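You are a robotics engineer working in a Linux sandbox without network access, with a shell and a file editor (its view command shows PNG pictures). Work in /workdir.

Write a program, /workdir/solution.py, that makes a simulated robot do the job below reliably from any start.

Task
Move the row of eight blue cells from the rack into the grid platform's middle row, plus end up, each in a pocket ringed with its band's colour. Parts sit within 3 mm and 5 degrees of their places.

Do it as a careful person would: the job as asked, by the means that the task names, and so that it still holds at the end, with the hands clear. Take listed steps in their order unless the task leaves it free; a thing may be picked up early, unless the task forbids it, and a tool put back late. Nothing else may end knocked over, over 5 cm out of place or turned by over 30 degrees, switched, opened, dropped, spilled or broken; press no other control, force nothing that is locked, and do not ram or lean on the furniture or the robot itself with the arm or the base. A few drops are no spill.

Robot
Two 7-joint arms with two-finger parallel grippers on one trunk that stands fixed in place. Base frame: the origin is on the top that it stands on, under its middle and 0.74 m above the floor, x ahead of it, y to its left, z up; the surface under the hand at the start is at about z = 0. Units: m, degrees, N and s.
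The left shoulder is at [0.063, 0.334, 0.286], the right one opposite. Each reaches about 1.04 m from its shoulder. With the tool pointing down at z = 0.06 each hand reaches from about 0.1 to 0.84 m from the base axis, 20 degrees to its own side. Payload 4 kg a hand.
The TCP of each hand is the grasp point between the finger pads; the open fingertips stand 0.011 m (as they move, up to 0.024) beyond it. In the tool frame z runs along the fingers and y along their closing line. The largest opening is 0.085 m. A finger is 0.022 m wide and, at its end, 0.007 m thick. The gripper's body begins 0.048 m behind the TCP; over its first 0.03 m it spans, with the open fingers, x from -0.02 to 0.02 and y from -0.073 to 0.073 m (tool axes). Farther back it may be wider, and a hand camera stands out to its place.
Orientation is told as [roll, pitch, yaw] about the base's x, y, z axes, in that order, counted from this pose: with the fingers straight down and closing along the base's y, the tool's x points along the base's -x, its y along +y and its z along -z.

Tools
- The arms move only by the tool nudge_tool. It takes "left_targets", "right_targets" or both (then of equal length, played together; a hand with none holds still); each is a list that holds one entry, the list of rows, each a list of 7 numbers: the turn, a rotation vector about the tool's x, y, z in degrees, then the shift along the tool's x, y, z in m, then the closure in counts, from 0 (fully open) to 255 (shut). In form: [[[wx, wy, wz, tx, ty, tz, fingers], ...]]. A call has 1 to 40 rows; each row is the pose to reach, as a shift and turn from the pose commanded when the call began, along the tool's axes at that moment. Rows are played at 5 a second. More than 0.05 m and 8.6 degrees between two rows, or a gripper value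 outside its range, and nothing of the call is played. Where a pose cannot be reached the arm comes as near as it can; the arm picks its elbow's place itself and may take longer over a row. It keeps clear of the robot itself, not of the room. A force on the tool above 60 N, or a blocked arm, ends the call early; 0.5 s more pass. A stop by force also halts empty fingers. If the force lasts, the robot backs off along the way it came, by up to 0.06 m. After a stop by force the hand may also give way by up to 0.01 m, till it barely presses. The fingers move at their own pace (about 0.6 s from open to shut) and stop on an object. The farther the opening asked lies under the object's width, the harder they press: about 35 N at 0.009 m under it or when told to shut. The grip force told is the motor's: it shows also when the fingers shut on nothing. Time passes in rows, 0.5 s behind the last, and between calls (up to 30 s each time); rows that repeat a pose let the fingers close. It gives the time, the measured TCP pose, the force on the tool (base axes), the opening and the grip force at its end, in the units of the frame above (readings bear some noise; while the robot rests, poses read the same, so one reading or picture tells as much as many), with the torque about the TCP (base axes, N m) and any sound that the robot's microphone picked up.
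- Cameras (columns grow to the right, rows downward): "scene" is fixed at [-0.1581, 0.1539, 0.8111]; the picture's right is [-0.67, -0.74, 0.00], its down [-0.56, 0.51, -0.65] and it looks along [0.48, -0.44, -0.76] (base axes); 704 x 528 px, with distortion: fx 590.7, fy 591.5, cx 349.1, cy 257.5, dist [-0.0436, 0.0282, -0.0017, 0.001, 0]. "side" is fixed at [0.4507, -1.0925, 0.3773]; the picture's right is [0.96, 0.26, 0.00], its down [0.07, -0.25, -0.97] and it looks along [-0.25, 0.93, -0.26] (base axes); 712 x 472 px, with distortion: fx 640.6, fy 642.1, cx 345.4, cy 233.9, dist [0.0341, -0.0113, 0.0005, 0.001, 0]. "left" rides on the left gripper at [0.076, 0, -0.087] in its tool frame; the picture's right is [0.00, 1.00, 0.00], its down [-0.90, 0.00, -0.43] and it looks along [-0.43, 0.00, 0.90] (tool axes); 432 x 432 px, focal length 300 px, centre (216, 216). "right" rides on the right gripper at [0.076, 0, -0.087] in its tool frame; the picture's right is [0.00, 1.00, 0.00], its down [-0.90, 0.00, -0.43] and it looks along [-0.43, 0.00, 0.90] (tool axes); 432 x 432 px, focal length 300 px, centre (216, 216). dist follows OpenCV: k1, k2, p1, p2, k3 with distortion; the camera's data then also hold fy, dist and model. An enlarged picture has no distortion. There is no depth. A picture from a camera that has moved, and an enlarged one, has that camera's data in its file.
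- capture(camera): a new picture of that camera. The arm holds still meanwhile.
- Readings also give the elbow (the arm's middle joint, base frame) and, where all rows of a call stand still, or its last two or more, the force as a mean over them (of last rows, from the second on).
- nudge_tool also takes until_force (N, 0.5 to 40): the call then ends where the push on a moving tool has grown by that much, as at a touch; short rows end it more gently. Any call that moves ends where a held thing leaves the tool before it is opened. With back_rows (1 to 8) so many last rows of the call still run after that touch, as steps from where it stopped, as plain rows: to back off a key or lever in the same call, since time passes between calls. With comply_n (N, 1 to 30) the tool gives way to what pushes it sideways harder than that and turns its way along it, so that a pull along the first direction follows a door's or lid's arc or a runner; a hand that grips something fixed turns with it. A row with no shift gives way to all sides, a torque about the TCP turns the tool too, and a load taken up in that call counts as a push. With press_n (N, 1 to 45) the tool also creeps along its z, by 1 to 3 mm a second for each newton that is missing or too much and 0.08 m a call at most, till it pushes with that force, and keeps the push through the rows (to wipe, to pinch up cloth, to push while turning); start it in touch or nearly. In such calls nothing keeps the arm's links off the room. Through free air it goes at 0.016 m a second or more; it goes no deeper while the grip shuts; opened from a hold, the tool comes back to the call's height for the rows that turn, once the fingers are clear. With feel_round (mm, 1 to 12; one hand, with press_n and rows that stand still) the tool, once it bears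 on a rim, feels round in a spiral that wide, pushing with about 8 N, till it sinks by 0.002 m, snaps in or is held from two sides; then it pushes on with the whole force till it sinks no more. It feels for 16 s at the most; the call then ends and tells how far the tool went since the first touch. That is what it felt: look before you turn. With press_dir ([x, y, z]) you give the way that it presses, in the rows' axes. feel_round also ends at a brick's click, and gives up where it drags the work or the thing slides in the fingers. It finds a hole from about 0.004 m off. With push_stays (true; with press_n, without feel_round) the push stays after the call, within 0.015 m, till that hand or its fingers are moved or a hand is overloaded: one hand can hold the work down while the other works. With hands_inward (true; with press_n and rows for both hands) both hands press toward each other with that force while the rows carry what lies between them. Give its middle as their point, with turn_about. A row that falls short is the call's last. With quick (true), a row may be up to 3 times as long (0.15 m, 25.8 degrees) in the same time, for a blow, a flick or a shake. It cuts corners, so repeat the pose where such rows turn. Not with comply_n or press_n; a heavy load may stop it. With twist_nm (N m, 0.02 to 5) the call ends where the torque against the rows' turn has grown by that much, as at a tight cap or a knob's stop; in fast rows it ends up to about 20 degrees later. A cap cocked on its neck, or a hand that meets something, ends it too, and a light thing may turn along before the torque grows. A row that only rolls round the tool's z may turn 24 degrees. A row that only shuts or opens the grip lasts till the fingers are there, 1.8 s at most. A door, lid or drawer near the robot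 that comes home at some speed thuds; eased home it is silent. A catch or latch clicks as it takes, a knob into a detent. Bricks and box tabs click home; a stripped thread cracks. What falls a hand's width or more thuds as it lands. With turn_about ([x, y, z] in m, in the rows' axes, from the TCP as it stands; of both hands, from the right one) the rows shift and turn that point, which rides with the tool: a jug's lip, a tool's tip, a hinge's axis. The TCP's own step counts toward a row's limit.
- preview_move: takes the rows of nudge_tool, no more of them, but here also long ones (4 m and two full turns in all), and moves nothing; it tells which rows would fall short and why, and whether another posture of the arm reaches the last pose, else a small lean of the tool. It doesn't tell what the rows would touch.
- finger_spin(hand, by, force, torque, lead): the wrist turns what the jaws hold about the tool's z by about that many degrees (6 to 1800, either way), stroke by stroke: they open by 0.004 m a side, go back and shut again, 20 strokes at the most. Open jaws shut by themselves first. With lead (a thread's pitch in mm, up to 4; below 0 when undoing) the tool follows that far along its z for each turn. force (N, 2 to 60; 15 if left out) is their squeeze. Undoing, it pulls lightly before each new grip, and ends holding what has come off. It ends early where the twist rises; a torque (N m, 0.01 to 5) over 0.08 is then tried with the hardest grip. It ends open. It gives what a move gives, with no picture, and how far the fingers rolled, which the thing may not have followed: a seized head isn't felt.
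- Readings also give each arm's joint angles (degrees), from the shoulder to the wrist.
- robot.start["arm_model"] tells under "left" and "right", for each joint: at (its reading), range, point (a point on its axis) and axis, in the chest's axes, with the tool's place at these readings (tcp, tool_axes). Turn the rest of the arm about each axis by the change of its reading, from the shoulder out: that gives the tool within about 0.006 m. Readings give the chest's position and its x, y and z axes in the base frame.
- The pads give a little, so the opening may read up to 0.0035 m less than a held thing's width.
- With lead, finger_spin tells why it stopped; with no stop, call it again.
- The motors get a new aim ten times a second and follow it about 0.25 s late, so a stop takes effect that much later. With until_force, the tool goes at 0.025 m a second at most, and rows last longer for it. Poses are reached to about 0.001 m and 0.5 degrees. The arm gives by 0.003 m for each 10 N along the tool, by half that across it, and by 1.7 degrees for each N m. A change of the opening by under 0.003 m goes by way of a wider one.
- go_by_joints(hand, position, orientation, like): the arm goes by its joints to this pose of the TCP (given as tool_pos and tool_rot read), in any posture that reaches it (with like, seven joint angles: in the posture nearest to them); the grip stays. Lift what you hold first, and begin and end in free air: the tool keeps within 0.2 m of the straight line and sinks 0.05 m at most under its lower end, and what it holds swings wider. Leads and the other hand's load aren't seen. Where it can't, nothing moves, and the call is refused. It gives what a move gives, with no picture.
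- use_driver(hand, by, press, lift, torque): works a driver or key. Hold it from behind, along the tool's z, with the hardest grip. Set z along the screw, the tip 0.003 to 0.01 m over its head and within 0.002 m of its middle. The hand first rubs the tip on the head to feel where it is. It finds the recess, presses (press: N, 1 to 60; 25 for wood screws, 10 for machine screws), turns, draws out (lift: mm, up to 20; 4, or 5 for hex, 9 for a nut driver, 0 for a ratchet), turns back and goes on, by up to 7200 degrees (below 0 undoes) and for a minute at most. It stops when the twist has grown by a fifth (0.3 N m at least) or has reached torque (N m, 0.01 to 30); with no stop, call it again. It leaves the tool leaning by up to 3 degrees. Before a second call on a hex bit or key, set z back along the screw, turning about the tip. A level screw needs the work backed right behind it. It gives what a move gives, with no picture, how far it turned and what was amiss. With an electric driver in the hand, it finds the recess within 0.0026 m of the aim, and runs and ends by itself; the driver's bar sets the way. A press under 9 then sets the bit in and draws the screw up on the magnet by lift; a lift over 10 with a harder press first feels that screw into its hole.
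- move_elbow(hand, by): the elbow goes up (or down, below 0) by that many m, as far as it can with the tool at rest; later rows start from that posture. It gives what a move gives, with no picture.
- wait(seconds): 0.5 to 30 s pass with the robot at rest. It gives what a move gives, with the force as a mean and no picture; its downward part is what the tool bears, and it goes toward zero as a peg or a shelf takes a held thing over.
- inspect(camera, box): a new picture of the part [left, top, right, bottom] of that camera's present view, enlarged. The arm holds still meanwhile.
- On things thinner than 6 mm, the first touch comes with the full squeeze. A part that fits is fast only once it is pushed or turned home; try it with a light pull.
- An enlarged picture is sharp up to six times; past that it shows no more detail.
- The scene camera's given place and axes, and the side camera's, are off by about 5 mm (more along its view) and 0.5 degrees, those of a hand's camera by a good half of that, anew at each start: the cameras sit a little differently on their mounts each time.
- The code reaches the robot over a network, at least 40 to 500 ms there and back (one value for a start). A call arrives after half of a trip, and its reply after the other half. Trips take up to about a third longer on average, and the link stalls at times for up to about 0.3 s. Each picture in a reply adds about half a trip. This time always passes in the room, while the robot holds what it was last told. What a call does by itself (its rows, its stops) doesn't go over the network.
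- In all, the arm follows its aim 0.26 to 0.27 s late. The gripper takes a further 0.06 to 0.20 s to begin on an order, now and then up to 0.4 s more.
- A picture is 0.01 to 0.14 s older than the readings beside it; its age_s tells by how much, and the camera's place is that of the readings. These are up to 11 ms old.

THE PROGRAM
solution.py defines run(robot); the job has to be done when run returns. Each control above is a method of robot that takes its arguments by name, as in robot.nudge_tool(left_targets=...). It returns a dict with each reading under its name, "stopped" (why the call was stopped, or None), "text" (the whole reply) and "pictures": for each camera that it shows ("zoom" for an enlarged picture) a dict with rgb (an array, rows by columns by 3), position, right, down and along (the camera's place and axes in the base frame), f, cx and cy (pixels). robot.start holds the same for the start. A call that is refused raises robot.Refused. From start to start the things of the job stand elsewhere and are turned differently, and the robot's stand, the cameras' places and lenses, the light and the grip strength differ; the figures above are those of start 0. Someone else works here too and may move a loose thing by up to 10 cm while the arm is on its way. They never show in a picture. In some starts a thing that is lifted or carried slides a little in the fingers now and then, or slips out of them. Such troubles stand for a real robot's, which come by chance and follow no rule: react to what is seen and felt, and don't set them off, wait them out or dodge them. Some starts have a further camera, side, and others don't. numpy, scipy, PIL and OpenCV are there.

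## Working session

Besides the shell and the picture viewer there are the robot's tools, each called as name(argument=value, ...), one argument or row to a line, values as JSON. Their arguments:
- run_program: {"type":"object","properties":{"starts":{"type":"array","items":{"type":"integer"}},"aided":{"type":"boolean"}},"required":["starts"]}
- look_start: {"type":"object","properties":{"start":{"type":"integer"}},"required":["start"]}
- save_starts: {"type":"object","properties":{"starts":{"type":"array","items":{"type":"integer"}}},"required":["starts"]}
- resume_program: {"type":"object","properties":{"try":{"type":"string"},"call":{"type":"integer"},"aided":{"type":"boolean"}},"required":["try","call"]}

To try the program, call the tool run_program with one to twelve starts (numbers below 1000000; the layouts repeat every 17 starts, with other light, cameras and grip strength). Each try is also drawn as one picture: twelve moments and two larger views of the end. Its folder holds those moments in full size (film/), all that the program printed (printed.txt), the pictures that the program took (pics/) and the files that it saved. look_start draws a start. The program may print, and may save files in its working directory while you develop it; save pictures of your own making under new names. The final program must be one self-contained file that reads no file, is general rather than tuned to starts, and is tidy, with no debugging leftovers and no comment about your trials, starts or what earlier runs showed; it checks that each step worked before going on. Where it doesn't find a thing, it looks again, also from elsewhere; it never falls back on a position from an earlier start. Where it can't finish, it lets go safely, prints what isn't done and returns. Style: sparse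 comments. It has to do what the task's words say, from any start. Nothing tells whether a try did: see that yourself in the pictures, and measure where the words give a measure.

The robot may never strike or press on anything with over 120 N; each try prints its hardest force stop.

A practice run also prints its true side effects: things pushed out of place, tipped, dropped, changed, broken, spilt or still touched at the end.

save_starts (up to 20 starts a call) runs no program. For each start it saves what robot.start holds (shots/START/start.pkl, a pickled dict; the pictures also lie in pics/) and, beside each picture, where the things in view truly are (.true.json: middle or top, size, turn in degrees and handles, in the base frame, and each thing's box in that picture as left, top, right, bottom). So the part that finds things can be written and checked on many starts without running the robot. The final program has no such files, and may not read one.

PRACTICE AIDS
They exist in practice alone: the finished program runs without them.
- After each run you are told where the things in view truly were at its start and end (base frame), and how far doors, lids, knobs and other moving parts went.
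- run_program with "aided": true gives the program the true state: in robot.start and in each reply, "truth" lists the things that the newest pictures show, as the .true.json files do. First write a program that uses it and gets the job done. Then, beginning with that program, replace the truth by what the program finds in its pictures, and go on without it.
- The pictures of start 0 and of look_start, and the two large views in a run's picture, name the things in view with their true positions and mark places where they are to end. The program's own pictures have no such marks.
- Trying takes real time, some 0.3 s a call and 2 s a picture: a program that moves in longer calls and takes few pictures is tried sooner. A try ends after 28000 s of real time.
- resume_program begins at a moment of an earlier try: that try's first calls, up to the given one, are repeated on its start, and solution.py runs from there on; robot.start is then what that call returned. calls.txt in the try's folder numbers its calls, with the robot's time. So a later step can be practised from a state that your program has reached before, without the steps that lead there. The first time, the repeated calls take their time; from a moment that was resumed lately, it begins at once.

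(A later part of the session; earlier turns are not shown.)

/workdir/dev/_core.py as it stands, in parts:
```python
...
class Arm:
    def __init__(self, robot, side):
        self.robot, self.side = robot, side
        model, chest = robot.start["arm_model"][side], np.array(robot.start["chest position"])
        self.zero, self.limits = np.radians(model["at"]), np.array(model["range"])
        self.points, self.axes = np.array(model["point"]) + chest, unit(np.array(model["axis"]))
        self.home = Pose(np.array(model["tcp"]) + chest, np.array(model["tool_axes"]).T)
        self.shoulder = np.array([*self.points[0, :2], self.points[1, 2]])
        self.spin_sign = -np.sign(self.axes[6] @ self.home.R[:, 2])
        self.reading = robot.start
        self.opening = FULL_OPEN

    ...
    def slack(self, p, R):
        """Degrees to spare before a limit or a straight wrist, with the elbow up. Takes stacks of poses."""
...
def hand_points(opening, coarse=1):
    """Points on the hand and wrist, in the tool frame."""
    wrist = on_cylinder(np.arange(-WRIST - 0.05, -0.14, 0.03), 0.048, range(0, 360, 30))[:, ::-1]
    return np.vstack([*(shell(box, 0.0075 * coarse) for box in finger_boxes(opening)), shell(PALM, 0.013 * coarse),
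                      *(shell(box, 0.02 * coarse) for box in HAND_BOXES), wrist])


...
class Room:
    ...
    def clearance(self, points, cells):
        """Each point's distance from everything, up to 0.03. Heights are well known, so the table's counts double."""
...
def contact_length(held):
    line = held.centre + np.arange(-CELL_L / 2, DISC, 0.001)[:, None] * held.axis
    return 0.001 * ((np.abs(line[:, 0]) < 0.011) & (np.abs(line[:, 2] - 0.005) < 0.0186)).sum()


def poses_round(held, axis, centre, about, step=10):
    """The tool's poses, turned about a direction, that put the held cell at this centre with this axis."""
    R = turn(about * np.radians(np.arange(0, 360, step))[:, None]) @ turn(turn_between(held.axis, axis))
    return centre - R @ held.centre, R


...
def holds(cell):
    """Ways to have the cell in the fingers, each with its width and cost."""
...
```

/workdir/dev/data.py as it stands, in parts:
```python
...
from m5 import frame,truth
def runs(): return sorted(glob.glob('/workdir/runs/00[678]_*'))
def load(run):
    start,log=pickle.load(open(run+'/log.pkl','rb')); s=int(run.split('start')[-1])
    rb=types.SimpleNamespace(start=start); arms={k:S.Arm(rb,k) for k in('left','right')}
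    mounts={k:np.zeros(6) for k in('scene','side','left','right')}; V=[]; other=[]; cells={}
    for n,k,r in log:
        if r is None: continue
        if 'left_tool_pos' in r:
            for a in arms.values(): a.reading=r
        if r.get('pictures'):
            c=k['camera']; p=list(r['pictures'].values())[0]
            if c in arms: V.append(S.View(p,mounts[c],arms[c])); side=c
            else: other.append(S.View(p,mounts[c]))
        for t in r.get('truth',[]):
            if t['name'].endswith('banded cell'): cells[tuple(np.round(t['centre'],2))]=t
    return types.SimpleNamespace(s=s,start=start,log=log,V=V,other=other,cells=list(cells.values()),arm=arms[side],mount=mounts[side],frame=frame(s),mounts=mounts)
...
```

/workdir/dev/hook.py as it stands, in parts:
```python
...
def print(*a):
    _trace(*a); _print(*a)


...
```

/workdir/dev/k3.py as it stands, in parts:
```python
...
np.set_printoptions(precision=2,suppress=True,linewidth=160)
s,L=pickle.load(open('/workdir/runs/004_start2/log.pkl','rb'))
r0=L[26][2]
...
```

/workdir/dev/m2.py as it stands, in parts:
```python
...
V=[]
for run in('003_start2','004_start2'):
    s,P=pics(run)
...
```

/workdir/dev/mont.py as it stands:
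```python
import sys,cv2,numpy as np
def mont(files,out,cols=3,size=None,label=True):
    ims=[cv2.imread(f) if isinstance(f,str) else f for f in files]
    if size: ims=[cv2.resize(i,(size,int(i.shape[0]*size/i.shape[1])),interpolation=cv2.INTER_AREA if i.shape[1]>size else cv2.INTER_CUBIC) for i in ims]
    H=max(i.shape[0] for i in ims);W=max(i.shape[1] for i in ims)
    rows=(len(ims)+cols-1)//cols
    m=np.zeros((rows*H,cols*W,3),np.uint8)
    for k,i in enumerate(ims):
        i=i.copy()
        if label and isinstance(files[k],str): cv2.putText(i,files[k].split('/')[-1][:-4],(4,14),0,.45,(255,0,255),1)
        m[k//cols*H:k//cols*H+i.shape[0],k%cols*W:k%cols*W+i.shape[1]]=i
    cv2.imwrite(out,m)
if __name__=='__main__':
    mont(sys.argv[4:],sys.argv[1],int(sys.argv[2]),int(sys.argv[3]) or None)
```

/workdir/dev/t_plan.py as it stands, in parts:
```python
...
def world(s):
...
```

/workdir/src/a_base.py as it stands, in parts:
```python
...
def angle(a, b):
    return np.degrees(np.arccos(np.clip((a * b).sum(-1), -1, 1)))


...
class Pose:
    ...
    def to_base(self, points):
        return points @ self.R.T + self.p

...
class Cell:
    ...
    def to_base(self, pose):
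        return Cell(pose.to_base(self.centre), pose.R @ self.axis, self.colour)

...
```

```bash
cd /workdir/dev && cat > t_ly.py <<'EOF'
from t_plan import *
for s in (0,15):
    room,arm=world(s)
    for cell in [c for c in room.cells if c.axis[2]<.3]:
        print(s,cell, arm.side)
        others=room.others(cell)
        for held,width,cost in S.holds(cell):
            p,R=S.poses_round(held,cell.axis,cell.centre,cell.axis,7.5)
            lean=S.angle(R[...,2],-S.UP); sl=np.minimum(arm.slack(p,R),arm.slack(p+.07*S.UP,R))
            ok=np.flatnonzero((lean<66)&(sl>4))
            if not len(ok): continue
            cl=np.array([room.clearance(S.Pose(p[k],R[k]).to_base(S.hand_points(width,2)),others).min() for k in ok])
            tip=np.degrees(np.arctan2(-held.axis[0],-held.axis[2]))
            k=ok[cl.argmax()]
            pts=S.Pose(p[k],R[k]).to_base(S.hand_points(width,2))
            w=room.clearance(pts,others).argmin()
            print('  tip %.0f ctr %s cl %.1f contact %.0f lean %.0f sl %.0f worst'%(tip,held.centre*1e3,cl.max()*1e3,S.contact_length(held)*1e3,lean[k],sl[k]),S.hand_points(width,2)[w]*1e3,pts[w]*1e3)
EOF
python3 t_ly.py
```

```text
0 Cell(centre=array([ 0. , -0.1,  0. ]), axis=array([-1. ,  0.3, -0. ]), colour='green') right
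  tip 30 ctr [ 7.5  0.  18. ] cl -38.3 contact 38 lean 66 sl 7 worst [-20.  -58.  -24.4] [ -3.  -38.6 -19.1]
  tip 30 ctr [11.   0.  28.1] cl -35.0 contact 26 lean 66 sl 8 worst [-20.  -58.  -24.4] [-12.6 -34.3 -17.5]
  tip 30 ctr [ 7.   0.  25.1] cl -31.7 contact 30 lean 66 sl 8 worst [-20.  -58.  -24.4] [ -7.9 -34.6 -15.9]
  tip 30 ctr [ 7.   0.  29.1] cl -32.3 contact 25 lean 66 sl 8 worst [ 20.  -48.7 -48. ] [ -5.6 -14.5  29.3]
  tip 30 ctr [ 0.  0. 12.] cl -38.0 contact 35 lean 66 sl 7 worst [ 20.  -48.7 -69. ] [ -4.  -10.2  35.8]
  tip 37 ctr [ 9.  0. 17.] cl -37.2 contact 35 lean 58 sl 5 worst [ 20. -73. -69.] [ 0.3  9.6 34.2]
  tip 37 ctr [13.2  0.  26.6] cl -34.2 contact 28 lean 61 sl 9 worst [ 20.  -48.7 -69. ] [-14.5  -3.2  38.2]
  tip 37 ctr [ 8.4  0.  24.2] cl -30.7 contact 31 lean 62 sl 5 worst [-20.   58.  -24.4] [ -37.3 -127.8  -15.3]
  tip 37 ctr [ 8.4  0.  28.2] cl -26.9 contact 26 lean 62 sl 4 worst [-20.   58.  -24.4] [ -40.8 -128.3  -13.5]
  tip 37 ctr [ 0.  0. 12.] cl -31.6 contact 33 lean 62 sl 5 worst [-20.   58.  -24.4] [ -23.1 -132.   -15.8]
  tip 45 ctr [10.6  0.  15.6] cl -30.4 contact 31 lean 56 sl 6 worst [-11.   24.   23.6] [  19.9 -101.1  -15.2]
  tip 45 ctr [15.6  0.  24.6] cl -25.9 contact 25 lean 56 sl 5 worst [-11.   24.   23.6] [ 10.  -99.8 -12.9]
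  tip 45 ctr [ 9.9  0.  22.9] cl -21.4 contact 30 lean 56 sl 5 worst [-11.   24.   23.6] [  14.4 -103.   -10.7]
  tip 45 ctr [ 9.9  0.  26.9] cl -16.9 contact 25 lean 56 sl 5 worst [-11.   24.   23.6] [  11.2 -103.7   -8.4]
  tip 45 ctr [ 0.  0. 12.] cl -22.5 contact 31 lean 56 sl 6 worst [-11.   24.   23.6] [  28.5 -107.   -11.3]
  tip 52 ctr [11.8  0.  14.2] cl -30.9 contact 27 lean 50 sl 7 worst [-11.   24.   23.6] [  17.3 -100.7  -15.4]
  tip 52 ctr [17.3  0.  22.5] cl -25.8 contact 23 lean 50 sl 6 worst [-11.   24.   23.6] [  7.7 -99.6 -12.9]
  tip 52 ctr [11.   0.  21.6] cl -20.7 contact 27 lean 50 sl 7 worst [-11.   24.   23.6] [  12.4 -103.   -10.4]
  tip 52 ctr [11.   0.  25.6] cl -15.6 contact 24 lean 50 sl 6 worst [-11.   24.   23.6] [   9.5 -104.1   -7.8]
  tip 52 ctr [ 0.  0. 12.] cl -22.0 contact 27 lean 50 sl 8 worst [-11.   24.   23.6] [  26.5 -107.1  -11. ]
  tip 60 ctr [13.   0.  12.5] cl -30.8 contact 25 lean 45 sl 7 worst [-11.   24.   23.6] [  14.2 -100.4  -15.4]
  tip 60 ctr [19.1  0.  20. ] cl -25.1 contact 22 lean 45 sl 9 worst [-11.   24.   23.6] [  5.1 -99.5 -12.6]
  tip 60 ctr [12.1  0.  20. ] cl -19.5 contact 25 lean 45 sl 8 worst [-11.   24.   23.6] [  10.2 -103.2   -9.7]
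  tip 60 ctr [12.1  0.  24. ] cl -13.8 contact 25 lean 45 sl 8 worst [-11.   24.   23.6] [   7.7 -104.5   -6.9]
  tip 60 ctr [ 0.  0. 12.] cl -35.7 contact 25 lean 54 sl 19 worst [-20.  -48.7 -90. ] [-6.4  9.2 32.7]
  tip 70 ctr [14.1  0.  10.1] cl -35.4 contact 23 lean 28 sl 10 worst [-20. -73. -48.] [ 6.9 -3.  32.4]
  tip 70 ctr [20.7  0.  16.5] cl -35.1 contact 21 lean 33 sl 14 worst [-20. -73. -69.] [-4.2 13.2 42.3]
  tip 70 ctr [13.2  0.  17.8] cl -34.2 contact 23 lean 52 sl 22 worst [-20.  -24.3 -69. ] [ -5.8 -13.6  43.3]
  tip 70 ctr [13.2  0.  21.8] cl -31.9 contact 23 lean 23 sl 6 worst [-20. -73. -48.] [ 3.8 -2.6 54.1]
  tip 70 ctr [ 0.  0. 12.] cl -28.8 contact 23 lean 23 sl 6 worst [-20. -73. -48.] [18.5 -8.3 49.5]
  tip 80 ctr [14.8  0.   7.6] cl -29.1 contact 23 lean 12 sl 7 worst [-20. -73. -48.] [ 12.9 -10.7  56.9]
  tip 80 ctr [21.7  0.  12.8] cl -25.2 contact 21 lean 12 sl 7 worst [-20. -73. -48.] [ 5.7 -7.9 60.8]
  tip 80 ctr [13.8  0.  15.4] cl -21.5 contact 23 lean 12 sl 7 worst [-20.  -58.  -36.2] [  9.8 -25.7  54.8]
  tip 80 ctr [13.8  0.  19.4] cl -22.2 contact 23 lean 12 sl 7 worst [-20.  -58.  -36.2] [  9.3 -25.1  58.7]
  tip 80 ctr [ 0.  0. 12.] cl -19.2 contact 23 lean 12 sl 7 worst [-20. -73. -48.] [ 26.2 -14.2  63.8]
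  tip 90 ctr [15.  0.  5.] cl -24.2 contact 22 lean 30 sl 25 worst [-11.  -24.   23.6] [  9.7 -79.1 -12.1]
  tip 90 ctr [22.  0.  9.] cl -23.0 contact 21 lean 7 sl 5 worst [-20. -73. -48.] [15.4 -9.2 63. ]
  tip 90 ctr [14.  0. 13.] cl -19.1 contact 22 lean 7 sl 6 worst [-20. -73. -48.] [ 23.1 -11.1  66.9]
  tip 90 ctr [14.  0. 17.] cl -17.0 contact 22 lean 7 sl 7 worst [-20.  -58.  -36.2] [ 18.3 -26.2  61.2]
  tip 90 ctr [ 0.  0. 12.] cl -9.4 contact 22 lean 7 sl 5 worst [-20. -73. -48.] [ 36.4 -15.5  66. ]
  tip 120 ctr [13.   0.  -2.5] cl -20.4 contact 25 lean 32 sl 5 worst [ 11.  -24.   23.6] [ 22.7 -75.5 -10.2]
  tip 120 ctr [19.1  0.  -2. ] cl -13.6 contact 22 lean 32 sl 5 worst [ 11.  -24.   23.6] [ 18.2 -73.3  -6.8]
  tip 120 ctr [12.1  0.   6. ] cl -6.9 contact 25 lean 32 sl 6 worst [ 11.  -24.   23.6] [ 27.9 -75.7  -3.4]
  tip 120 ctr [12.1  0.  10. ] cl -3.0 contact 25 lean 32 sl 6 worst [-20. -73. -69.] [ 69.4 -16.5  83. ]
  tip 120 ctr [ 0.  0. 12.] cl -8.6 contact 25 lean 32 sl 7 worst [ 11.  -24.   23.6] [ 40.7 -80.   -4.3]
  tip 135 ctr [10.6  0.  -5.6] cl -27.6 contact 31 lean 49 sl 21 worst [100. -14. -81.] [ 144.8 -124.8    1.5]
  tip 135 ctr [15.6  0.  -6.6] cl -23.7 contact 25 lean 47 sl 11 worst [100. -14. -81.] [ 141.6 -121.1    5.6]
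  tip 135 ctr [9.9 0.  3.1] cl -30.1 contact 30 lean 56 sl 41 worst [100. -14. -81.] [ 150.9 -127.5    4.1]
  tip 135 ctr [9.9 0.  7.1] cl -27.2 contact 25 lean 45 sl 4 worst [100. -14. -81.] [ 155.2 -123.4   12.8]
  tip 135 ctr [ 0.  0. 12.] cl -27.7 contact 31 lean 45 sl 6 worst [100. -14. -81.] [ 165.  -127.     9.3]
  tip -30 ctr [-7.5  0.  18. ] cl -55.4 contact 38 lean 60 sl 35 worst [100. -14. -81.] [-106.   -68.5  -27.7]
  tip -30 ctr [-11.    0.   28.1] cl -51.4 contact 26 lean 60 sl 33 worst [100. -14. -81.] [-116.   -65.4  -25.7]
  tip -30 ctr [-7.   0.  25.1] cl -47.4 contact 30 lean 60 sl 34 worst [100. -14. -81.] [-111.7  -66.8  -23.7]
  tip -30 ctr [-7.   0.  29.1] cl -43.4 contact 25 lean 60 sl 33 worst [100. -14. -81.] [-115.   -65.7  -21.7]
  tip -30 ctr [ 0.  0. 12.] cl -48.4 contact 35 lean 60 sl 35 worst [100. -14. -81.] [-97.5 -71.3 -24.2]
  tip -45 ctr [-10.6   0.   15.6] cl -24.3 contact 31 lean 48 sl 38 worst [ 20.  73. -48.] [-13.7 -19.1  61.7]
  tip -45 ctr [-15.6   0.   24.6] cl -20.2 contact 25 lean 48 sl 42 worst [ 20.  73. -48.] [-23.3 -16.9  64.3]
  tip -45 ctr [-9.9  0.  22.9] cl -16.6 contact 30 lean 51 sl 36 worst [ 11.  -24.   23.6] [  12.9 -107.7   -8.3]
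  tip -45 ctr [-9.9  0.  26.9] cl -11.6 contact 25 lean 51 sl 37 worst [ 11.  -24.   23.6] [   9.8 -108.    -5.8]
  tip -45 ctr [ 0.  0. 12.] cl -17.9 contact 31 lean 51 sl 31 worst [ 11.  -24.   23.6] [  27.  -111.9   -9. ]
  tip -60 ctr [-13.    0.   12.5] cl -22.4 contact 25 lean 33 sl 16 worst [ 11.  -24.   23.6] [  11.2 -109.9  -11.2]
  tip -60 ctr [-19.1   0.   20. ] cl -15.8 contact 22 lean 33 sl 19 worst [ 20.   58.  -24.4] [ -6.9 -32.5  49.8]
  tip -60 ctr [-12.1   0.   20. ] cl -13.7 contact 25 lean 37 sl 12 worst [ 11.  -24.   23.6] [   8.6 -108.    -6.9]
  tip -60 ctr [-12.1   0.   24. ] cl -7.7 contact 25 lean 37 sl 13 worst [ 20.   58.  -24.4] [ -5.4 -40.9  62.5]
  tip -60 ctr [ 0.  0. 12.] cl -10.8 contact 25 lean 33 sl 12 worst [ 11.  -24.   23.6] [  21.6 -114.9   -5.4]
  tip -75 ctr [-14.5   0.    8.9] cl -21.1 contact 23 lean 15 sl 8 worst [ 20.  73. -48.] [  7.  -15.6  64.9]
  tip -75 ctr [-21.3   0.   14.7] cl -20.8 contact 21 lean 15 sl 10 worst [ 20.   58.  -36.2] [ -2.3 -28.1  56.8]
  tip -75 ctr [-13.5   0.   16.6] cl -18.3 contact 23 lean 15 sl 8 worst [ 20.   58.  -36.2] [  4.3 -30.4  60.6]
  tip -75 ctr [-13.5   0.   20.6] cl -18.6 contact 23 lean 15 sl 9 worst [ 20.   58.  -36.2] [  3.3 -30.2  64.5]
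  tip -75 ctr [ 0.  0. 12.] cl -14.3 contact 23 lean 15 sl 5 worst [ 20.  73. -48.] [ 19.4 -19.9  71.7]
  tip -90 ctr [-15.   0.   5.] cl -24.2 contact 22 lean 30 sl 33 worst [ 0.  24.  23.6] [ 20.2 -82.5 -12.1]
  tip -90 ctr [-22.   0.   9.] cl -23.0 contact 21 lean 7 sl 5 worst [ 20.  73. -48.] [15.4 -9.2 63. ]
  tip -90 ctr [-14.   0.  13.] cl -19.1 contact 22 lean 7 sl 6 worst [ 20.  73. -48.] [ 23.1 -11.1  66.9]
  tip -90 ctr [-14.   0.  17.] cl -17.0 contact 22 lean 7 sl 7 worst [ 20.   58.  -36.2] [ 18.3 -26.2  61.2]
  tip -90 ctr [ 0.  0. 12.] cl -12.7 contact 22 lean 7 sl 5 worst [  78.   47. -165.] [-22.   -7.8 185.4]
  tip -120 ctr [-13.    0.   -2.5] cl -26.5 contact 25 lean 37 sl 7 worst [-11.   24.   23.6] [ 21.1 -80.5 -13.2]
  tip -120 ctr [-19.1   0.   -2. ] cl -20.1 contact 22 lean 37 sl 8 worst [-11.   24.   23.6] [ 16.8 -77.7 -10.1]
  tip -120 ctr [-12.1   0.    6. ] cl -13.7 contact 25 lean 37 sl 8 worst [-11.   24.   23.6] [ 26.7 -79.4  -6.9]
  tip -120 ctr [-12.1   0.   10. ] cl -7.4 contact 25 lean 37 sl 9 worst [-11.   24.   23.6] [ 29.  -78.8  -3.7]
  tip -120 ctr [ 0.  0. 12.] cl -15.3 contact 25 lean 37 sl 8 worst [-11.   24.   23.6] [ 39.5 -83.9  -7.7]
  tip -135 ctr [-10.6   0.   -5.6] cl -29.5 contact 31 lean 54 sl 7 worst [-11.   24.   23.6] [ 14.1 -83.9 -14.7]
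  tip -135 ctr [-15.6   0.   -6.6] cl -24.8 contact 25 lean 54 sl 7 worst [-11.   24.   23.6] [ 10.7 -81.1 -12.4]
  tip -135 ctr [-9.9  0.   3.1] cl -20.1 contact 30 lean 54 sl 7 worst [-11.   24.   23.6] [ 21.4 -82.9 -10. ]
  tip -135 ctr [-9.9  0.   7.1] cl -15.4 contact 25 lean 54 sl 8 worst [-11.   24.   23.6] [ 24.6 -82.3  -7.7]
  tip -135 ctr [ 0.  0. 12.] cl -21.2 contact 31 lean 54 sl 8 worst [-11.   24.   23.6] [ 34.  -87.4 -10.6]
  tip -180 ctr [0. 0. 3.] cl -6.6 contact 67 lean 15 sl 14 worst [ 100.  -14. -103.] [55.5 24.4 92.5]
0 Cell(centre=array([ 0.3, -0.4,  0. ]), axis=array([-0.6, -0.8,  0. ]), colour='yellow') right
  tip 37 ctr [ 9.  0. 17.] cl -36.6 contact 35 lean 62 sl 7 worst [-20.   58.  -24.4] [ 267.3 -448.1  -18.3]
  tip 37 ctr [13.2  0.  26.6] cl -32.8 contact 28 lean 62 sl 7 worst [-20.   58.  -24.4] [ 262.8 -457.4  -16.4]
  tip 37 ctr [ 8.4  0.  24.2] cl -29.0 contact 31 lean 62 sl 7 worst [-20.   58.  -24.4] [ 266.7 -454.2  -14.5]
  tip 37 ctr [ 8.4  0.  28.2] cl -25.2 contact 26 lean 62 sl 7 worst [-20.   58.  -24.4] [ 266.1 -457.7  -12.6]
  tip 37 ctr [ 0.  0. 12.] cl -29.9 contact 33 lean 62 sl 7 worst [-20.   58.  -24.4] [ 274.7 -441.8  -15. ]
  tip 45 ctr [10.6  0.  15.6] cl -29.9 contact 31 lean 55 sl 8 worst [-11.   24.   23.6] [ 257.8 -392.2  -14.9]
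  tip 45 ctr [15.6  0.  24.6] cl -25.2 contact 25 lean 55 sl 8 worst [-11.   24.   23.6] [ 253.6 -401.3  -12.6]
  tip 45 ctr [ 9.9  0.  22.9] cl -20.6 contact 30 lean 55 sl 8 worst [-11.   24.   23.6] [ 257.9 -397.9  -10.3]
  tip 45 ctr [ 9.9  0.  26.9] cl -16.0 contact 25 lean 55 sl 9 worst [-11.   24.   23.6] [ 257.6 -401.2   -8. ]
  tip 45 ctr [ 0.  0. 12.] cl -21.8 contact 31 lean 55 sl 8 worst [-11.   24.   23.6] [ 265.8 -385.5  -10.9]
  tip 52 ctr [11.8  0.  14.2] cl -29.7 contact 27 lean 48 sl 9 worst [-11.   24.   23.6] [ 257.6 -395.2  -14.8]
  tip 52 ctr [17.3  0.  22.5] cl -24.3 contact 23 lean 48 sl 9 worst [-11.   24.   23.6] [ 253.7 -404.   -12.2]
  tip 52 ctr [11.   0.  21.6] cl -19.0 contact 27 lean 48 sl 9 worst [-11.   24.   23.6] [ 258.2 -400.3   -9.5]
  tip 52 ctr [11.   0.  25.6] cl -9.6 contact 24 lean 44 sl 4 worst [-11.   24.   23.6] [ 260.5 -404.9   -4.8]
  tip 52 ctr [ 0.  0. 12.] cl -20.3 contact 27 lean 48 sl 9 worst [-11.   24.   23.6] [ 266.1 -388.   -10.2]
  tip 60 ctr [13.   0.  12.5] cl -25.7 contact 25 lean 36 sl 5 worst [-11.   24.   23.6] [ 260.4 -400.8  -12.8]
  tip 60 ctr [19.1  0.  20. ] cl -19.2 contact 22 lean 36 sl 6 worst [-11.   24.   23.6] [ 256.4 -408.9   -9.6]
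  tip 60 ctr [12.1  0.  20. ] cl -12.8 contact 25 lean 36 sl 6 worst [-11.   24.   23.6] [ 260.8 -404.7   -6.4]
  tip 60 ctr [12.1  0.  24. ] cl -6.3 contact 25 lean 36 sl 6 worst [-11.   24.   23.6] [ 260.7 -407.    -3.2]
  tip 60 ctr [ 0.  0. 12.] cl -14.4 contact 25 lean 36 sl 5 worst [-11.   24.   23.6] [ 268.7 -392.5   -7.2]
  tip 70 ctr [14.1  0.  10.1] cl -23.9 contact 23 lean 28 sl 10 worst [-11.   24.   23.6] [ 259.2 -404.5  -12. ]
  tip 70 ctr [20.7  0.  16.5] cl -16.8 contact 21 lean 28 sl 11 worst [-11.   24.   23.6] [ 255.6 -412.1   -8.4]
  tip 70 ctr [13.2  0.  17.8] cl -9.7 contact 23 lean 28 sl 11 worst [-11.   24.   23.6] [ 260.3 -407.3   -4.9]
  tip 70 ctr [13.2  0.  21.8] cl -2.6 contact 23 lean 28 sl 12 worst [-11.   24.   23.6] [ 260.6 -409.2   -1.3]
  tip 70 ctr [ 0.  0. 12.] cl -11.5 contact 23 lean 28 sl 11 worst [-11.   24.   23.6] [ 268.1 -395.3   -5.8]
  tip 80 ctr [14.8  0.   7.6] cl -20.8 contact 23 lean 20 sl 9 worst [-11.   24.   23.6] [ 258.3 -408.2  -10.4]
  tip 80 ctr [21.7  0.  12.8] cl -13.3 contact 21 lean 20 sl 9 worst [-11.   24.   23.6] [ 254.9 -415.2   -6.6]
  tip 80 ctr [13.8  0.  15.4] cl -5.7 contact 23 lean 20 sl 10 worst [-11.   24.   23.6] [ 260.  -409.9   -2.9]
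  tip 80 ctr [13.8  0.  19.4] cl 1.8 contact 23 lean 20 sl 10 worst [-11.   24.   23.6] [ 260.6 -411.1    0.9]
  tip 80 ctr [ 0.  0. 12.] cl -7.6 contact 23 lean 20 sl 10 worst [-11.   24.   23.6] [ 267.7 -398.    -3.8]
  tip 90 ctr [15.  0.  5.] cl -16.3 contact 22 lean 15 sl 7 worst [-11.   24.   23.6] [ 257.6 -411.8   -8.1]
  tip 90 ctr [22.  0.  9.] cl -8.6 contact 21 lean 15 sl 7 worst [-11.   24.   23.6] [ 254.5 -418.2   -4.3]
  tip 90 ctr [14.  0. 13.] cl -1.7 contact 22 lean 15 sl 9 worst [ 20.  73. -48.] [ 331.7 -423.6   56. ]
  tip 90 ctr [14.  0. 17.] cl -2.6 contact 22 lean 15 sl 9 worst [ 20.  73. -48.] [ 332.6 -424.2   59.9]
  tip 90 ctr [ 0.  0. 12.] cl -2.8 contact 22 lean 15 sl 10 worst [-11.   24.   23.6] [ 267.5 -400.4   -1.4]
  tip 120 ctr [13.   0.  -2.5] cl -12.1 contact 25 lean 30 sl 11 worst [11.  24.  23.6] [ 268.2 -405.5   -6.1]
  tip 120 ctr [19.1  0.  -2. ] cl -5.2 contact 22 lean 30 sl 9 worst [11.  24.  23.6] [ 265.4 -409.6   -2.6]
  tip 120 ctr [12.1  0.   6. ] cl 1.7 contact 25 lean 30 sl 12 worst [11.  24.  23.6] [ 271.1 -401.4    0.9]
  tip 120 ctr [12.1  0.  10. ] cl 6.8 contact 25 lean 30 sl 13 worst [ 20. -73. -48.] [ 217.6 -309.9   63.7]
  tip 120 ctr [ 0.  0. 12.] cl 0.0 contact 25 lean 30 sl 16 worst [11.  24.  23.6] [ 278.7 -390.2    0. ]
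  tip 135 ctr [10.6  0.  -5.6] cl -27.1 contact 31 lean 50 sl 44 worst [100. -14. -81.] [ 308.6 -274.2   12.9]
  tip 135 ctr [15.6  0.  -6.6] cl -28.8 contact 25 lean 46 sl 36 worst [100.  14. -81.] [ 330.6 -294.2    6.7]
  tip 135 ctr [9.9 0.  3.1] cl -20.1 contact 30 lean 53 sl 39 worst [100. -14. -81.] [ 314.6 -270.2   19.9]
  tip 135 ctr [9.9 0.  7.1] cl -17.7 contact 25 lean 53 sl 38 worst [100. -14. -81.] [ 317.5 -268.7   22.3]
  tip 135 ctr [ 0.  0. 12.] cl -9.9 contact 31 lean 45 sl 31 worst [100. -14. -81.] [ 322.6 -259.6    9.8]
  tip -30 ctr [-7.5  0.  18. ] cl -55.5 contact 38 lean 66 sl 38 worst [100. -14. -81.] [ 167.4 -487.7  -27.8]
  tip -30 ctr [-11.    0.   28.1] cl -52.2 contact 26 lean 66 sl 40 worst [100. -14. -81.] [ 162.4 -497.   -26.1]
  tip -30 ctr [-7.   0.  25.1] cl -48.4 contact 30 lean 60 sl 12 worst [100.  14. -81.] [ 165.1 -493.3  -24.2]
  tip -30 ctr [-7.   0.  29.1] cl -44.4 contact 25 lean 60 sl 13 worst [100.  14. -81.] [ 163.1 -496.2  -22.2]
  tip -30 ctr [ 0.  0. 12.] cl -49.4 contact 35 lean 60 sl 8 worst [100.  14. -81.] [ 173.5 -481.1  -24.7]
  tip -45 ctr [-10.6   0.   15.6] cl -16.5 contact 31 lean 46 sl 8 worst [ 11.  -24.   23.6] [ 268.6 -399.6   -8.3]
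  tip -45 ctr [-15.6   0.   24.6] cl -10.9 contact 25 lean 46 sl 10 worst [ 11.  -24.   23.6] [ 263.4 -407.9   -5.5]
  tip -45 ctr [-9.9  0.  22.9] cl -5.3 contact 30 lean 46 sl 9 worst [ 11.  -24.   23.6] [ 266.7 -403.9   -2.7]
  tip -45 ctr [-9.9  0.  26.9] cl 0.3 contact 25 lean 46 sl 10 worst [ 11.  -24.   23.6] [ 265.4 -406.5    0.1]
  tip -45 ctr [ 0.  0. 12.] cl -6.7 contact 31 lean 46 sl 6 worst [ 11.  -24.   23.6] [ 274.9 -391.7   -3.4]
  tip -60 ctr [-13.    0.   12.5] cl -22.8 contact 25 lean 34 sl 10 worst [ 11.  -24.   23.6] [ 262.5 -402.2  -11.4]
  tip -60 ctr [-19.1   0.   20. ] cl -16.2 contact 22 lean 34 sl 11 worst [ 11.  -24.   23.6] [ 258.2 -410.2   -8.1]
  tip -60 ctr [-12.1   0.   20. ] cl -9.5 contact 25 lean 34 sl 11 worst [ 11.  -24.   23.6] [ 262.4 -405.7   -4.8]
  tip -60 ctr [-12.1   0.   24. ] cl -2.9 contact 25 lean 34 sl 11 worst [ 11.  -24.   23.6] [ 262.1 -407.9   -1.4]
  tip -60 ctr [ 0.  0. 12.] cl -11.2 contact 25 lean 34 sl 9 worst [ 11.  -24.   23.6] [ 270.4 -393.6   -5.6]
  tip -75 ctr [-14.5   0.    8.9] cl -23.7 contact 23 lean 25 sl 14 worst [ 11.  -24.   23.6] [ 257.9 -405.8  -11.9]
  tip -75 ctr [-21.3   0.   14.7] cl -16.5 contact 21 lean 25 sl 15 worst [ 11.  -24.   23.6] [ 254.5 -413.2   -8.2]
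  tip -75 ctr [-13.5   0.   16.6] cl -9.2 contact 23 lean 25 sl 15 worst [ 11.  -24.   23.6] [ 259.5 -408.2   -4.6]
  tip -75 ctr [-13.5   0.   20.6] cl -2.0 contact 23 lean 25 sl 16 worst [ 11.  -24.   23.6] [ 260.  -409.8   -1. ]
  tip -75 ctr [ 0.  0. 12.] cl -11.0 contact 23 lean 25 sl 15 worst [ 11.  -24.   23.6] [ 267.3 -396.2   -5.5]
  tip -90 ctr [-15.   0.   5.] cl -16.3 contact 22 lean 15 sl 7 worst [-11.  -24.   23.6] [ 269.9 -393.6   -8.1]
  tip -90 ctr [-22.   0.   9.] cl -8.6 contact 21 lean 15 sl 7 worst [-11.  -24.   23.6] [ 266.9 -400.    -4.3]
  tip -90 ctr [-14.   0.  13.] cl -1.7 contact 22 lean 15 sl 9 worst [-20. -73. -48.] [ 331.7 -423.6   56. ]
  tip -90 ctr [-14.   0.  17.] cl -2.6 contact 22 lean 15 sl 9 worst [-20. -73. -48.] [ 332.6 -424.2   59.9]
  tip -90 ctr [ 0.  0. 12.] cl -2.8 contact 22 lean 15 sl 10 worst [-11.  -24.   23.6] [ 279.9 -382.3   -1.4]
  tip -120 ctr [-13.    0.   -2.5] cl -25.6 contact 25 lean 36 sl 7 worst [-11.  -24.   23.6] [ 260.7 -400.4  -12.8]
  tip -120 ctr [-19.1   0.   -2. ] cl -19.2 contact 22 lean 36 sl 7 worst [-11.  -24.   23.6] [ 258.9 -405.2   -9.6]
  tip -120 ctr [-12.1   0.    6. ] cl -12.7 contact 25 lean 36 sl 7 worst [-11.  -24.   23.6] [ 265.6 -397.7   -6.4]
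  tip -120 ctr [-12.1   0.   10. ] cl -6.3 contact 25 lean 36 sl 7 worst [-11.  -24.   23.6] [ 267.8 -396.7   -3.1]
  tip -120 ctr [ 0.  0. 12.] cl -14.4 contact 25 lean 36 sl 7 worst [-11.  -24.   23.6] [ 272.9 -386.3   -7.2]
  tip -135 ctr [-10.6   0.   -5.6] cl -27.8 contact 31 lean 52 sl 6 worst [-11.  -24.   23.6] [ 254.6 -403.   -13.9]
  tip -135 ctr [-15.6   0.   -6.6] cl -22.9 contact 25 lean 52 sl 6 worst [-11.  -24.   23.6] [ 253.4 -407.2  -11.4]
  tip -135 ctr [-9.9  0.   3.1] cl -17.9 contact 30 lean 52 sl 6 worst [-11.  -24.   23.6] [ 260.6 -399.    -9. ]
  tip -135 ctr [-9.9  0.   7.1] cl -13.0 contact 25 lean 52 sl 7 worst [-11.  -24.   23.6] [ 263.3 -397.4   -6.5]
  tip -135 ctr [ 0.  0. 12.] cl -19.1 contact 31 lean 52 sl 6 worst [-11.  -24.   23.6] [ 267.8 -387.8   -9.6]
  tip -180 ctr [0. 0. 3.] cl 0.3 contact 67 lean 15 sl 8 worst [11.  35.  16.5] [ 243.2 -413.     0.1]
15 Cell(centre=array([ 0. , -0.1,  0. ]), axis=array([-1. , -0.3,  0. ]), colour='white') right
  tip 30 ctr [ 7.5  0.  18. ] cl -26.6 contact 38 lean 64 sl 4 worst [-20.   58.  -24.4] [   3.2 -137.6  -13.3]
  tip 30 ctr [11.   0.  28.1] cl -30.9 contact 26 lean 65 sl 5 worst [-20.  -58.  -24.4] [-35.4 -46.  -15.5]
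  tip 30 ctr [ 7.   0.  25.1] cl -27.5 contact 30 lean 65 sl 5 worst [-20.  -58.  -24.4] [-31.4 -43.6 -13.8]
  tip 30 ctr [ 7.   0.  29.1] cl -24.2 contact 25 lean 65 sl 5 worst [-20.  -58.  -24.4] [-35.  -43.6 -12.1]
  tip 30 ctr [ 0.  0. 12.] cl -20.4 contact 35 lean 64 sl 5 worst [-20.   58.  -24.4] [  12.2 -136.5  -10.2]
  tip 37 ctr [ 9.  0. 17.] cl -26.9 contact 35 lean 59 sl 6 worst [-11.  -24.   23.6] [ 27.5 -67.1 -13.5]
  tip 37 ctr [13.2  0.  26.6] cl -22.0 contact 28 lean 58 sl 6 worst [-11.   24.   23.6] [ 24.3 -91.8 -11. ]
  tip 37 ctr [ 8.4  0.  24.2] cl -17.8 contact 31 lean 58 sl 4 worst [-11.   24.   23.6] [ 29.3 -91.6  -8.9]
  tip 37 ctr [ 8.4  0.  28.2] cl -13.6 contact 26 lean 58 sl 5 worst [-11.   24.   23.6] [ 26.6 -93.6  -6.8]
  tip 37 ctr [ 0.  0. 12.] cl -27.8 contact 33 lean 59 sl 6 worst [ 20.  -58.  -36.2] [ -9.4 -12.9  24.8]
  tip 45 ctr [10.6  0.  15.6] cl -28.1 contact 31 lean 52 sl 8 worst [ 20.  -58.  -36.2] [-12.5 -14.9  25.1]
  tip 45 ctr [15.6  0.  24.6] cl -23.3 contact 25 lean 52 sl 8 worst [ 20.  -58.  -24.4] [-13.1 -18.   20.3]
  tip 45 ctr [ 9.9  0.  22.9] cl -23.8 contact 30 lean 56 sl 12 worst [ 20.  -45.3 -24.4] [ -5.7 -24.6  21.1]
  tip 45 ctr [ 9.9  0.  26.9] cl -24.7 contact 25 lean 56 sl 12 worst [ 20.  -58.  -36.2] [-21.3 -11.7  22.4]
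  tip 45 ctr [ 0.  0. 12.] cl -31.6 contact 31 lean 56 sl 12 worst [ 20.  -48.7 -48. ] [-11.2 -13.4  31.9]
  tip 52 ctr [11.8  0.  14.2] cl -30.8 contact 27 lean 50 sl 14 worst [-11.  -24.   23.6] [ 23.3 -71.9 -15.4]
  tip 52 ctr [17.3  0.  22.5] cl -25.7 contact 23 lean 50 sl 14 worst [-11.  -24.   23.6] [ 13.7 -72.9 -12.8]
  tip 52 ctr [11.   0.  21.6] cl -26.2 contact 27 lean 55 sl 18 worst [ 20.  -48.7 -48. ] [-19.5 -11.8  26.5]
  tip 52 ctr [11.   0.  25.6] cl -27.4 contact 24 lean 55 sl 18 worst [ 20.  -45.3 -36.2] [-13.  -16.8  24.4]
  tip 52 ctr [ 0.  0. 12.] cl -31.3 contact 27 lean 55 sl 18 worst [ 20.  -45.3 -48. ] [ -4.6 -10.4  28.3]
  tip 60 ctr [13.   0.  12.5] cl -32.2 contact 25 lean 50 sl 20 worst [-11.  -24.   23.6] [ 21.4 -76.2 -16.1]
  tip 60 ctr [19.1  0.  20. ] cl -28.5 contact 22 lean 50 sl 20 worst [ 20.  -48.7 -48. ] [-16.7 -11.9  27.5]
  tip 60 ctr [12.1  0.  20. ] cl -30.0 contact 25 lean 56 sl 22 worst [ 20.  -32.7 -48. ] [ -9.  -16.8  31.9]
  tip 60 ctr [12.1  0.  24. ] cl -30.1 contact 25 lean 56 sl 23 worst [ 20.  -32.7 -48. ] [-11.6 -14.9  34.2]
  tip 60 ctr [ 0.  0. 12.] cl -36.4 contact 25 lean 35 sl 8 worst [ 20.  -58.  -36.2] [ 9.7 -8.1 45.4]
  tip 70 ctr [14.1  0.  10.1] cl -31.5 contact 23 lean 22 sl 7 worst [ 20.  -58.  -36.2] [  8.3 -15.4  50.3]
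  tip 70 ctr [20.7  0.  16.5] cl -31.8 contact 21 lean 22 sl 7 worst [ 20.  -58.  -36.2] [  0.  -17.2  54. ]
  tip 70 ctr [13.2  0.  17.8] cl -30.3 contact 23 lean 22 sl 8 worst [ 20.  -58.  -24.4] [ 10.6 -15.4  46.8]
  tip 70 ctr [13.2  0.  21.8] cl -31.3 contact 23 lean 22 sl 8 worst [ 20.  -58.  -24.4] [  9.1 -15.1  50.5]
  tip 70 ctr [ 0.  0. 12.] cl -31.8 contact 23 lean 22 sl 8 worst [  6.7 -58.  -36.2] [  8.2 -15.1  52.2]
  tip 80 ctr [14.8  0.   7.6] cl -30.2 contact 23 lean 13 sl 10 worst [  6.7 -58.  -36.2] [  3.6 -18.4  48.2]
  tip 80 ctr [21.7  0.  12.8] cl -30.9 contact 21 lean 13 sl 11 worst [ 20.  -58.  -36.2] [  8.6 -15.9  54.4]
  tip 80 ctr [13.8  0.  15.4] cl -30.0 contact 23 lean 13 sl 12 worst [  6.7 -58.  -36.2] [  2.9 -17.4  56. ]
  tip 80 ctr [13.8  0.  19.4] cl -30.3 contact 23 lean 13 sl 13 worst [  6.7 -58.  -24.4] [  4.5 -18.1  48.4]
  tip 80 ctr [ 0.  0. 12.] cl -31.0 contact 23 lean 13 sl 11 worst [ -6.7 -58.  -36.2] [  4.  -17.6  52.7]
  tip 90 ctr [15.  0.  5.] cl -28.7 contact 22 lean 8 sl 7 worst [  6.7 -58.  -36.2] [ 10.8 -17.2  49.3]
  tip 90 ctr [22.  0.  9.] cl -29.8 contact 21 lean 8 sl 7 worst [  6.7 -58.  -36.2] [  4.  -18.7  53.3]
  tip 90 ctr [14.  0. 13.] cl -28.8 contact 22 lean 8 sl 9 worst [ -6.7 -58.  -36.2] [ -1.3 -19.8  57.2]
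  tip 90 ctr [14.  0. 17.] cl -28.4 contact 22 lean 8 sl 9 worst [  6.7 -58.  -24.4] [ 11.8 -16.9  49.5]
  tip 90 ctr [ 0.  0. 12.] cl -29.3 contact 22 lean 8 sl 9 worst [-20.  -58.  -36.2] [ -0.6 -19.7  56.2]
  tip 120 ctr [13.   0.  -2.5] cl -20.2 contact 25 lean 32 sl 5 worst [11.  24.  23.6] [ 28.4 -97.4 -10.1]
  tip 120 ctr [19.1  0.  -2. ] cl -21.6 contact 22 lean 30 sl 14 worst [ -6.7 -58.  -24.4] [ 10.4 -25.3  52.8]
  tip 120 ctr [12.1  0.   6. ] cl -14.4 contact 25 lean 32 sl 6 worst [-20.  -58.  -24.4] [ 11.1 -32.8  69.6]
  tip 120 ctr [12.1  0.  10. ] cl -13.4 contact 25 lean 32 sl 7 worst [100.  14. -81.] [159.5 -59.9  47.2]
  tip 120 ctr [ 0.  0. 12.] cl -11.8 contact 25 lean 32 sl 10 worst [-20. -73. -48.] [ 32.2 -15.4  91.8]
  tip 135 ctr [10.6  0.  -5.6] cl -19.3 contact 31 lean 45 sl 31 worst [-20.  -58.  -24.4] [ 13.6 -26.4  57.8]
  tip 135 ctr [15.6  0.  -6.6] cl -15.0 contact 25 lean 47 sl 22 worst [11.  24.  23.6] [  18.9 -100.    -7.5]
  tip 135 ctr [9.9 0.  3.1] cl -14.9 contact 30 lean 49 sl 20 worst [100. -14. -81.] [150.7 -25.4  17.3]
  tip 135 ctr [9.9 0.  7.1] cl -12.5 contact 25 lean 49 sl 20 worst [  70.   14. -103.] [159.8 -65.3  43.5]
  tip 135 ctr [ 0.  0. 12.] cl -15.6 contact 31 lean 49 sl 24 worst [11.  24.  23.6] [ 41.3 -90.7  -7.8]
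  tip -30 ctr [-7.5  0.  18. ] cl -55.8 contact 38 lean 60 sl 31 worst [100. -14. -81.] [ -92.8 -127.8  -27.9]
  tip -30 ctr [-11.    0.   28.1] cl -51.8 contact 26 lean 60 sl 34 worst [100. -14. -81.] [-102.8 -130.8  -25.9]
  tip -30 ctr [-7.   0.  25.1] cl -47.8 contact 30 lean 60 sl 32 worst [100. -14. -81.] [ -98.4 -129.6  -23.9]
  tip -30 ctr [-7.   0.  29.1] cl -43.8 contact 25 lean 60 sl 33 worst [100. -14. -81.] [-101.7 -130.6  -21.9]
  tip -30 ctr [ 0.  0. 12.] cl -48.8 contact 35 lean 60 sl 29 worst [100. -14. -81.] [ -84.2 -125.3  -24.4]
  tip -45 ctr [-10.6   0.   15.6] cl -19.6 contact 31 lean 45 sl 13 worst [-20.   58.  -24.4] [  0.6 -29.4  56.6]
  tip -45 ctr [-15.6   0.   24.6] cl -14.2 contact 25 lean 47 sl 7 worst [ 11.  -24.   23.6] [ 23.9 -99.   -7.1]
  tip -45 ctr [-9.9  0.  22.9] cl -11.5 contact 30 lean 47 sl 6 worst [-20.   58.  -24.4] [ -1.8 -37.5  68.8]
  tip -45 ctr [-9.9  0.  26.9] cl -9.8 contact 25 lean 47 sl 7 worst [-20.   58.  -24.4] [ -4.3 -38.9  71.6]
  tip -45 ctr [ 0.  0. 12.] cl -20.2 contact 31 lean 45 sl 11 worst [ -6.7  58.  -24.4] [  1.1 -28.8  52.1]
  tip -60 ctr [-13.    0.   12.5] cl -27.9 contact 25 lean 30 sl 15 worst [-20.   58.  -36.2] [  1.6 -21.   56.2]
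  tip -60 ctr [-19.1   0.   20. ] cl -21.8 contact 22 lean 30 sl 5 worst [-20.   58.  -24.4] [  0.2 -27.2  57.2]
  tip -60 ctr [-12.1   0.   20. ] cl -28.1 contact 25 lean 30 sl 16 worst [-20.   58.  -24.4] [  4.5 -20.5  53. ]
  tip -60 ctr [-12.1   0.   24. ] cl -21.9 contact 25 lean 30 sl 4 worst [-20.   58.  -24.4] [  4.1 -26.3  64.1]
  tip -60 ctr [ 0.  0. 12.] cl -27.9 contact 25 lean 30 sl 14 worst [ -6.7  58.  -36.2] [  1.6 -21.1  55.6]
  tip -75 ctr [-14.5   0.    8.9] cl -28.1 contact 23 lean 16 sl 10 worst [ -6.7  58.  -36.2] [  0.6 -20.8  50.6]
  tip -75 ctr [-21.3   0.   14.7] cl -28.3 contact 21 lean 16 sl 11 worst [-20.   58.  -24.4] [  8.3 -19.   46.6]
  tip -75 ctr [-13.5   0.   16.6] cl -28.2 contact 23 lean 16 sl 11 worst [ -6.7  58.  -24.4] [  2.6 -20.7  47. ]
  tip -75 ctr [-13.5   0.   20.6] cl -28.4 contact 23 lean 16 sl 12 worst [ -6.7  58.  -24.4] [  1.5 -20.6  50.8]
  tip -75 ctr [ 0.  0. 12.] cl -28.6 contact 23 lean 16 sl 11 worst [  6.7  58.  -36.2] [  0.8 -20.4  53.9]
  tip -90 ctr [-15.   0.   5.] cl -28.7 contact 22 lean 7 sl 7 worst [ -6.7  58.  -36.2] [ 10.8 -17.2  49.3]
  tip -90 ctr [-22.   0.   9.] cl -29.8 contact 21 lean 7 sl 7 worst [ -6.7  58.  -36.2] [  4.  -18.7  53.3]
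  tip -90 ctr [-14.   0.  13.] cl -28.8 contact 22 lean 7 sl 9 worst [ -6.7  58.  -36.2] [ 11.5 -15.9  57.2]
  tip -90 ctr [-14.   0.  17.] cl -28.4 contact 22 lean 7 sl 9 worst [ -6.7  58.  -24.4] [ 11.8 -16.9  49.5]
  tip -90 ctr [ 0.  0. 12.] cl -29.3 contact 22 lean 7 sl 9 worst [ 20.   58.  -36.2] [ -0.6 -19.7  56.2]
  tip -120 ctr [-13.    0.   -2.5] cl -33.0 contact 25 lean 48 sl 18 worst [ 20.   45.3 -48. ] [11.  -9.1 30. ]
  tip -120 ctr [-19.1   0.   -2. ] cl -33.6 contact 22 lean 54 sl 21 worst [ 20.   48.7 -69. ] [10.7 11.1 32.9]
  tip -120 ctr [-12.1   0.    6. ] cl -29.8 contact 25 lean 54 sl 21 worst [ 20.   32.7 -48. ] [16.5 -9.8 34.6]
  tip -120 ctr [-12.1   0.   10. ] cl -30.7 contact 25 lean 54 sl 21 worst [ 20.   45.3 -48. ] [15.2  1.4 27.7]
  tip -120 ctr [ 0.  0. 12.] cl -23.8 contact 25 lean 48 sl 18 worst [ 20.   45.3 -36.2] [23.9 -8.  26.8]
  tip -135 ctr [-10.6   0.   -5.6] cl -28.8 contact 31 lean 53 sl 6 worst [-11.  -24.   23.6] [ 20.2 -89.9 -14.4]
  tip -135 ctr [-15.6   0.   -6.6] cl -24.0 contact 25 lean 53 sl 6 worst [-11.  -24.   23.6] [ 16.7 -92.5 -12. ]
  tip -135 ctr [-9.9  0.   3.1] cl -19.2 contact 30 lean 53 sl 5 worst [-11.  -24.   23.6] [ 27.5 -90.8  -9.6]
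  tip -135 ctr [-9.9  0.   7.1] cl -14.4 contact 25 lean 53 sl 4 worst [-11.  -24.   23.6] [ 30.6 -91.4  -7.2]
  tip -135 ctr [ 0.  0. 12.] cl -20.7 contact 31 lean 51 sl 8 worst [ 20.   58.  -24.4] [27.9 -4.7 23.7]
  tip -180 ctr [0. 0. 3.] cl -13.2 contact 67 lean 15 sl 18 worst [100. -14. -81.] [-10.6  34.2  71.3]
```

```bash
cd /workdir/dev && python3 - <<'EOF'
from t_plan import *
d=ld(0)
for k in ('left','right'): print(d['arm_model'][k]['range'], d['arm_model'][k]['at'])
for s in (0,15):
    room,arm=world(s)
    print(s,arm.side,room.grid.p*1e3,room.grid.R[:,0]*100, 'rack',room.rack.p*1e3)
    for c in room.cells: print('  ',c.colour,c.centre*1e3,c.axis*100)
import pickle
for r in ['003_start2','004_start2']:
    st,log=pickle.load(open('/workdir/runs/'+r+'/log.pkl','rb'))
    for n,k,x in log:
        if n=='preview_move' and x: print(r,x['text'][:330].replace('\n',' | '))
EOF
```

```text
[[-175.0, 175.0], [-126.0, 126.0], [-175.0, 175.0], [2.0, 145.0], [-175.0, 175.0], [-117.0, 117.0], [-175.0, 175.0]] [38.59, 45.42, 0.91, 41.51, -0.65, 93.07, 142.0]
[[-175.0, 175.0], [-126.0, 126.0], [-175.0, 175.0], [2.0, 145.0], [-175.0, 175.0], [-117.0, 117.0], [-175.0, 175.0]] [-9.22, 24.71, 31.23, 87.28, -13.16, 71.65, -137.7]
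0 right [ 371.6 -123.4    0. ] [ 70.7 -70.7   0. ] rack [ 262. -233.    0.]
   green [ 31. -98.  16.] [-95.2  30.5  -0. ]
   red [ 211. -288.   35.] [  0.   0. 100.]
   white [  81. -185.   35.] [  0.   0. 100.]
   yellow [ 346. -425.   35.] [  0.   0. 100.]
   white [ 160. -226.   35.] [  0.   0. 100.]
   red [ 330. -206.   47.] [  0.   0. 100.]
   green [216. -87.  47.] [  0.   0. 100.]
   yellow [ 257. -380.   16.] [-56.2 -82.7   0. ]
15 right [300.  25.   0.] [100.   0.   0.] rack [ 300. -130.    0.]
   green [161. -62.  47.] [  0.   0. 100.]
   red [ 361. -204.   35.] [  0.   0. 100.]
   white [ 37. -75.  16.] [-95.7 -28.9   0. ]
   yellow [293. -58.  47.] [  0.   0. 100.]
   white [417. -80.  44.] [  0.  -54.5  83.9]
   red [ 460. -205.   35.] [  0.   0. 100.]
   green [ 269. -207.   35.] [  0.   0. 100.]
   yellow [ 530. -189.   35.] [  0.   0. 100.]
003_start2 right hand would fall short: row 2, 3 (row 2: joint 4 at its end (1 is at the shoulder); short by 0.103 m and 0.0 degrees; no clear posture reaches the last pose from here; it does with the tool turned by [21.0, 21.0, 0.0] degrees about the base axes)
```

```bash
cd /workdir && python3 dev/mont.py view/a.png 3 430 shots/15/pics/000_scene.png runs/006_start15/pics/0{05,08,10,13,16}_*.png 2>&1 || ls runs/006_start15/pics
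```

```text
[ WARN:0@0.053] global loadsave.cpp:275 findDecoder imread_('runs/006_start15/pics/005_*.png'): can't open/read file: check file path/integrity
[ WARN:0@0.053] global loadsave.cpp:275 findDecoder imread_('runs/006_start15/pics/008_*.png'): can't open/read file: check file path/integrity
[ WARN:0@0.053] global loadsave.cpp:275 findDecoder imread_('runs/006_start15/pics/010_*.png'): can't open/read file: check file path/integrity
[ WARN:0@0.053] global loadsave.cpp:275 findDecoder imread_('runs/006_start15/pics/013_*.png'): can't open/read file: check file path/integrity
[ WARN:0@0.053] global loadsave.cpp:275 findDecoder imread_('runs/006_start15/pics/016_*.png'): can't open/read file: check file path/integrity
Traceback (most recent call last):
  File "/workdir/dev/mont.py", line 14, in <module>
    mont(sys.argv[4:],sys.argv[1],int(sys.argv[2]),int(sys.argv[3]) or None)
    ~~~~^^^^^^^^^^^^^^^^^^^^^^^^^^^^^^^^^^^^^^^^^^^^^^^^^^^^^^^^^^^^^^^^^^^^
  File "/workdir/dev/mont.py", line 4, in mont
    if size: ims=[cv2.resize(i,(size,int(i.shape[0]*size/i.shape[1])),interpolation=cv2.INTER_AREA if i.shape[1]>size else cv2.INTER_CUBIC) for i in ims]
                                         ^^^^^^^
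AttributeError: 'NoneType' object has no attribute 'shape'
000_left.json
000_left.png
000_right.json
000_right.png
000_scene.json
000_scene.png
000_side.json
000_side.png
004_right.json
004_right.png
006_right.json
006_right.png
009_right.json
009_right.png
011_right.json
011_right.png
012_scene.json
012_scene.png
014_right.json
014_right.png
017_right.json
017_right.png
019_right.json
019_right.png
```

```bash
cd /workdir && python3 dev/mont.py view/a.png 3 500 runs/006_start15/pics/012_scene.png runs/006_start15/pics/000_side.png runs/006_start15/pics/{014,006}_right.png  runs/006_start0/pics/{016,019}_right.png
```

```text
(no output)
```

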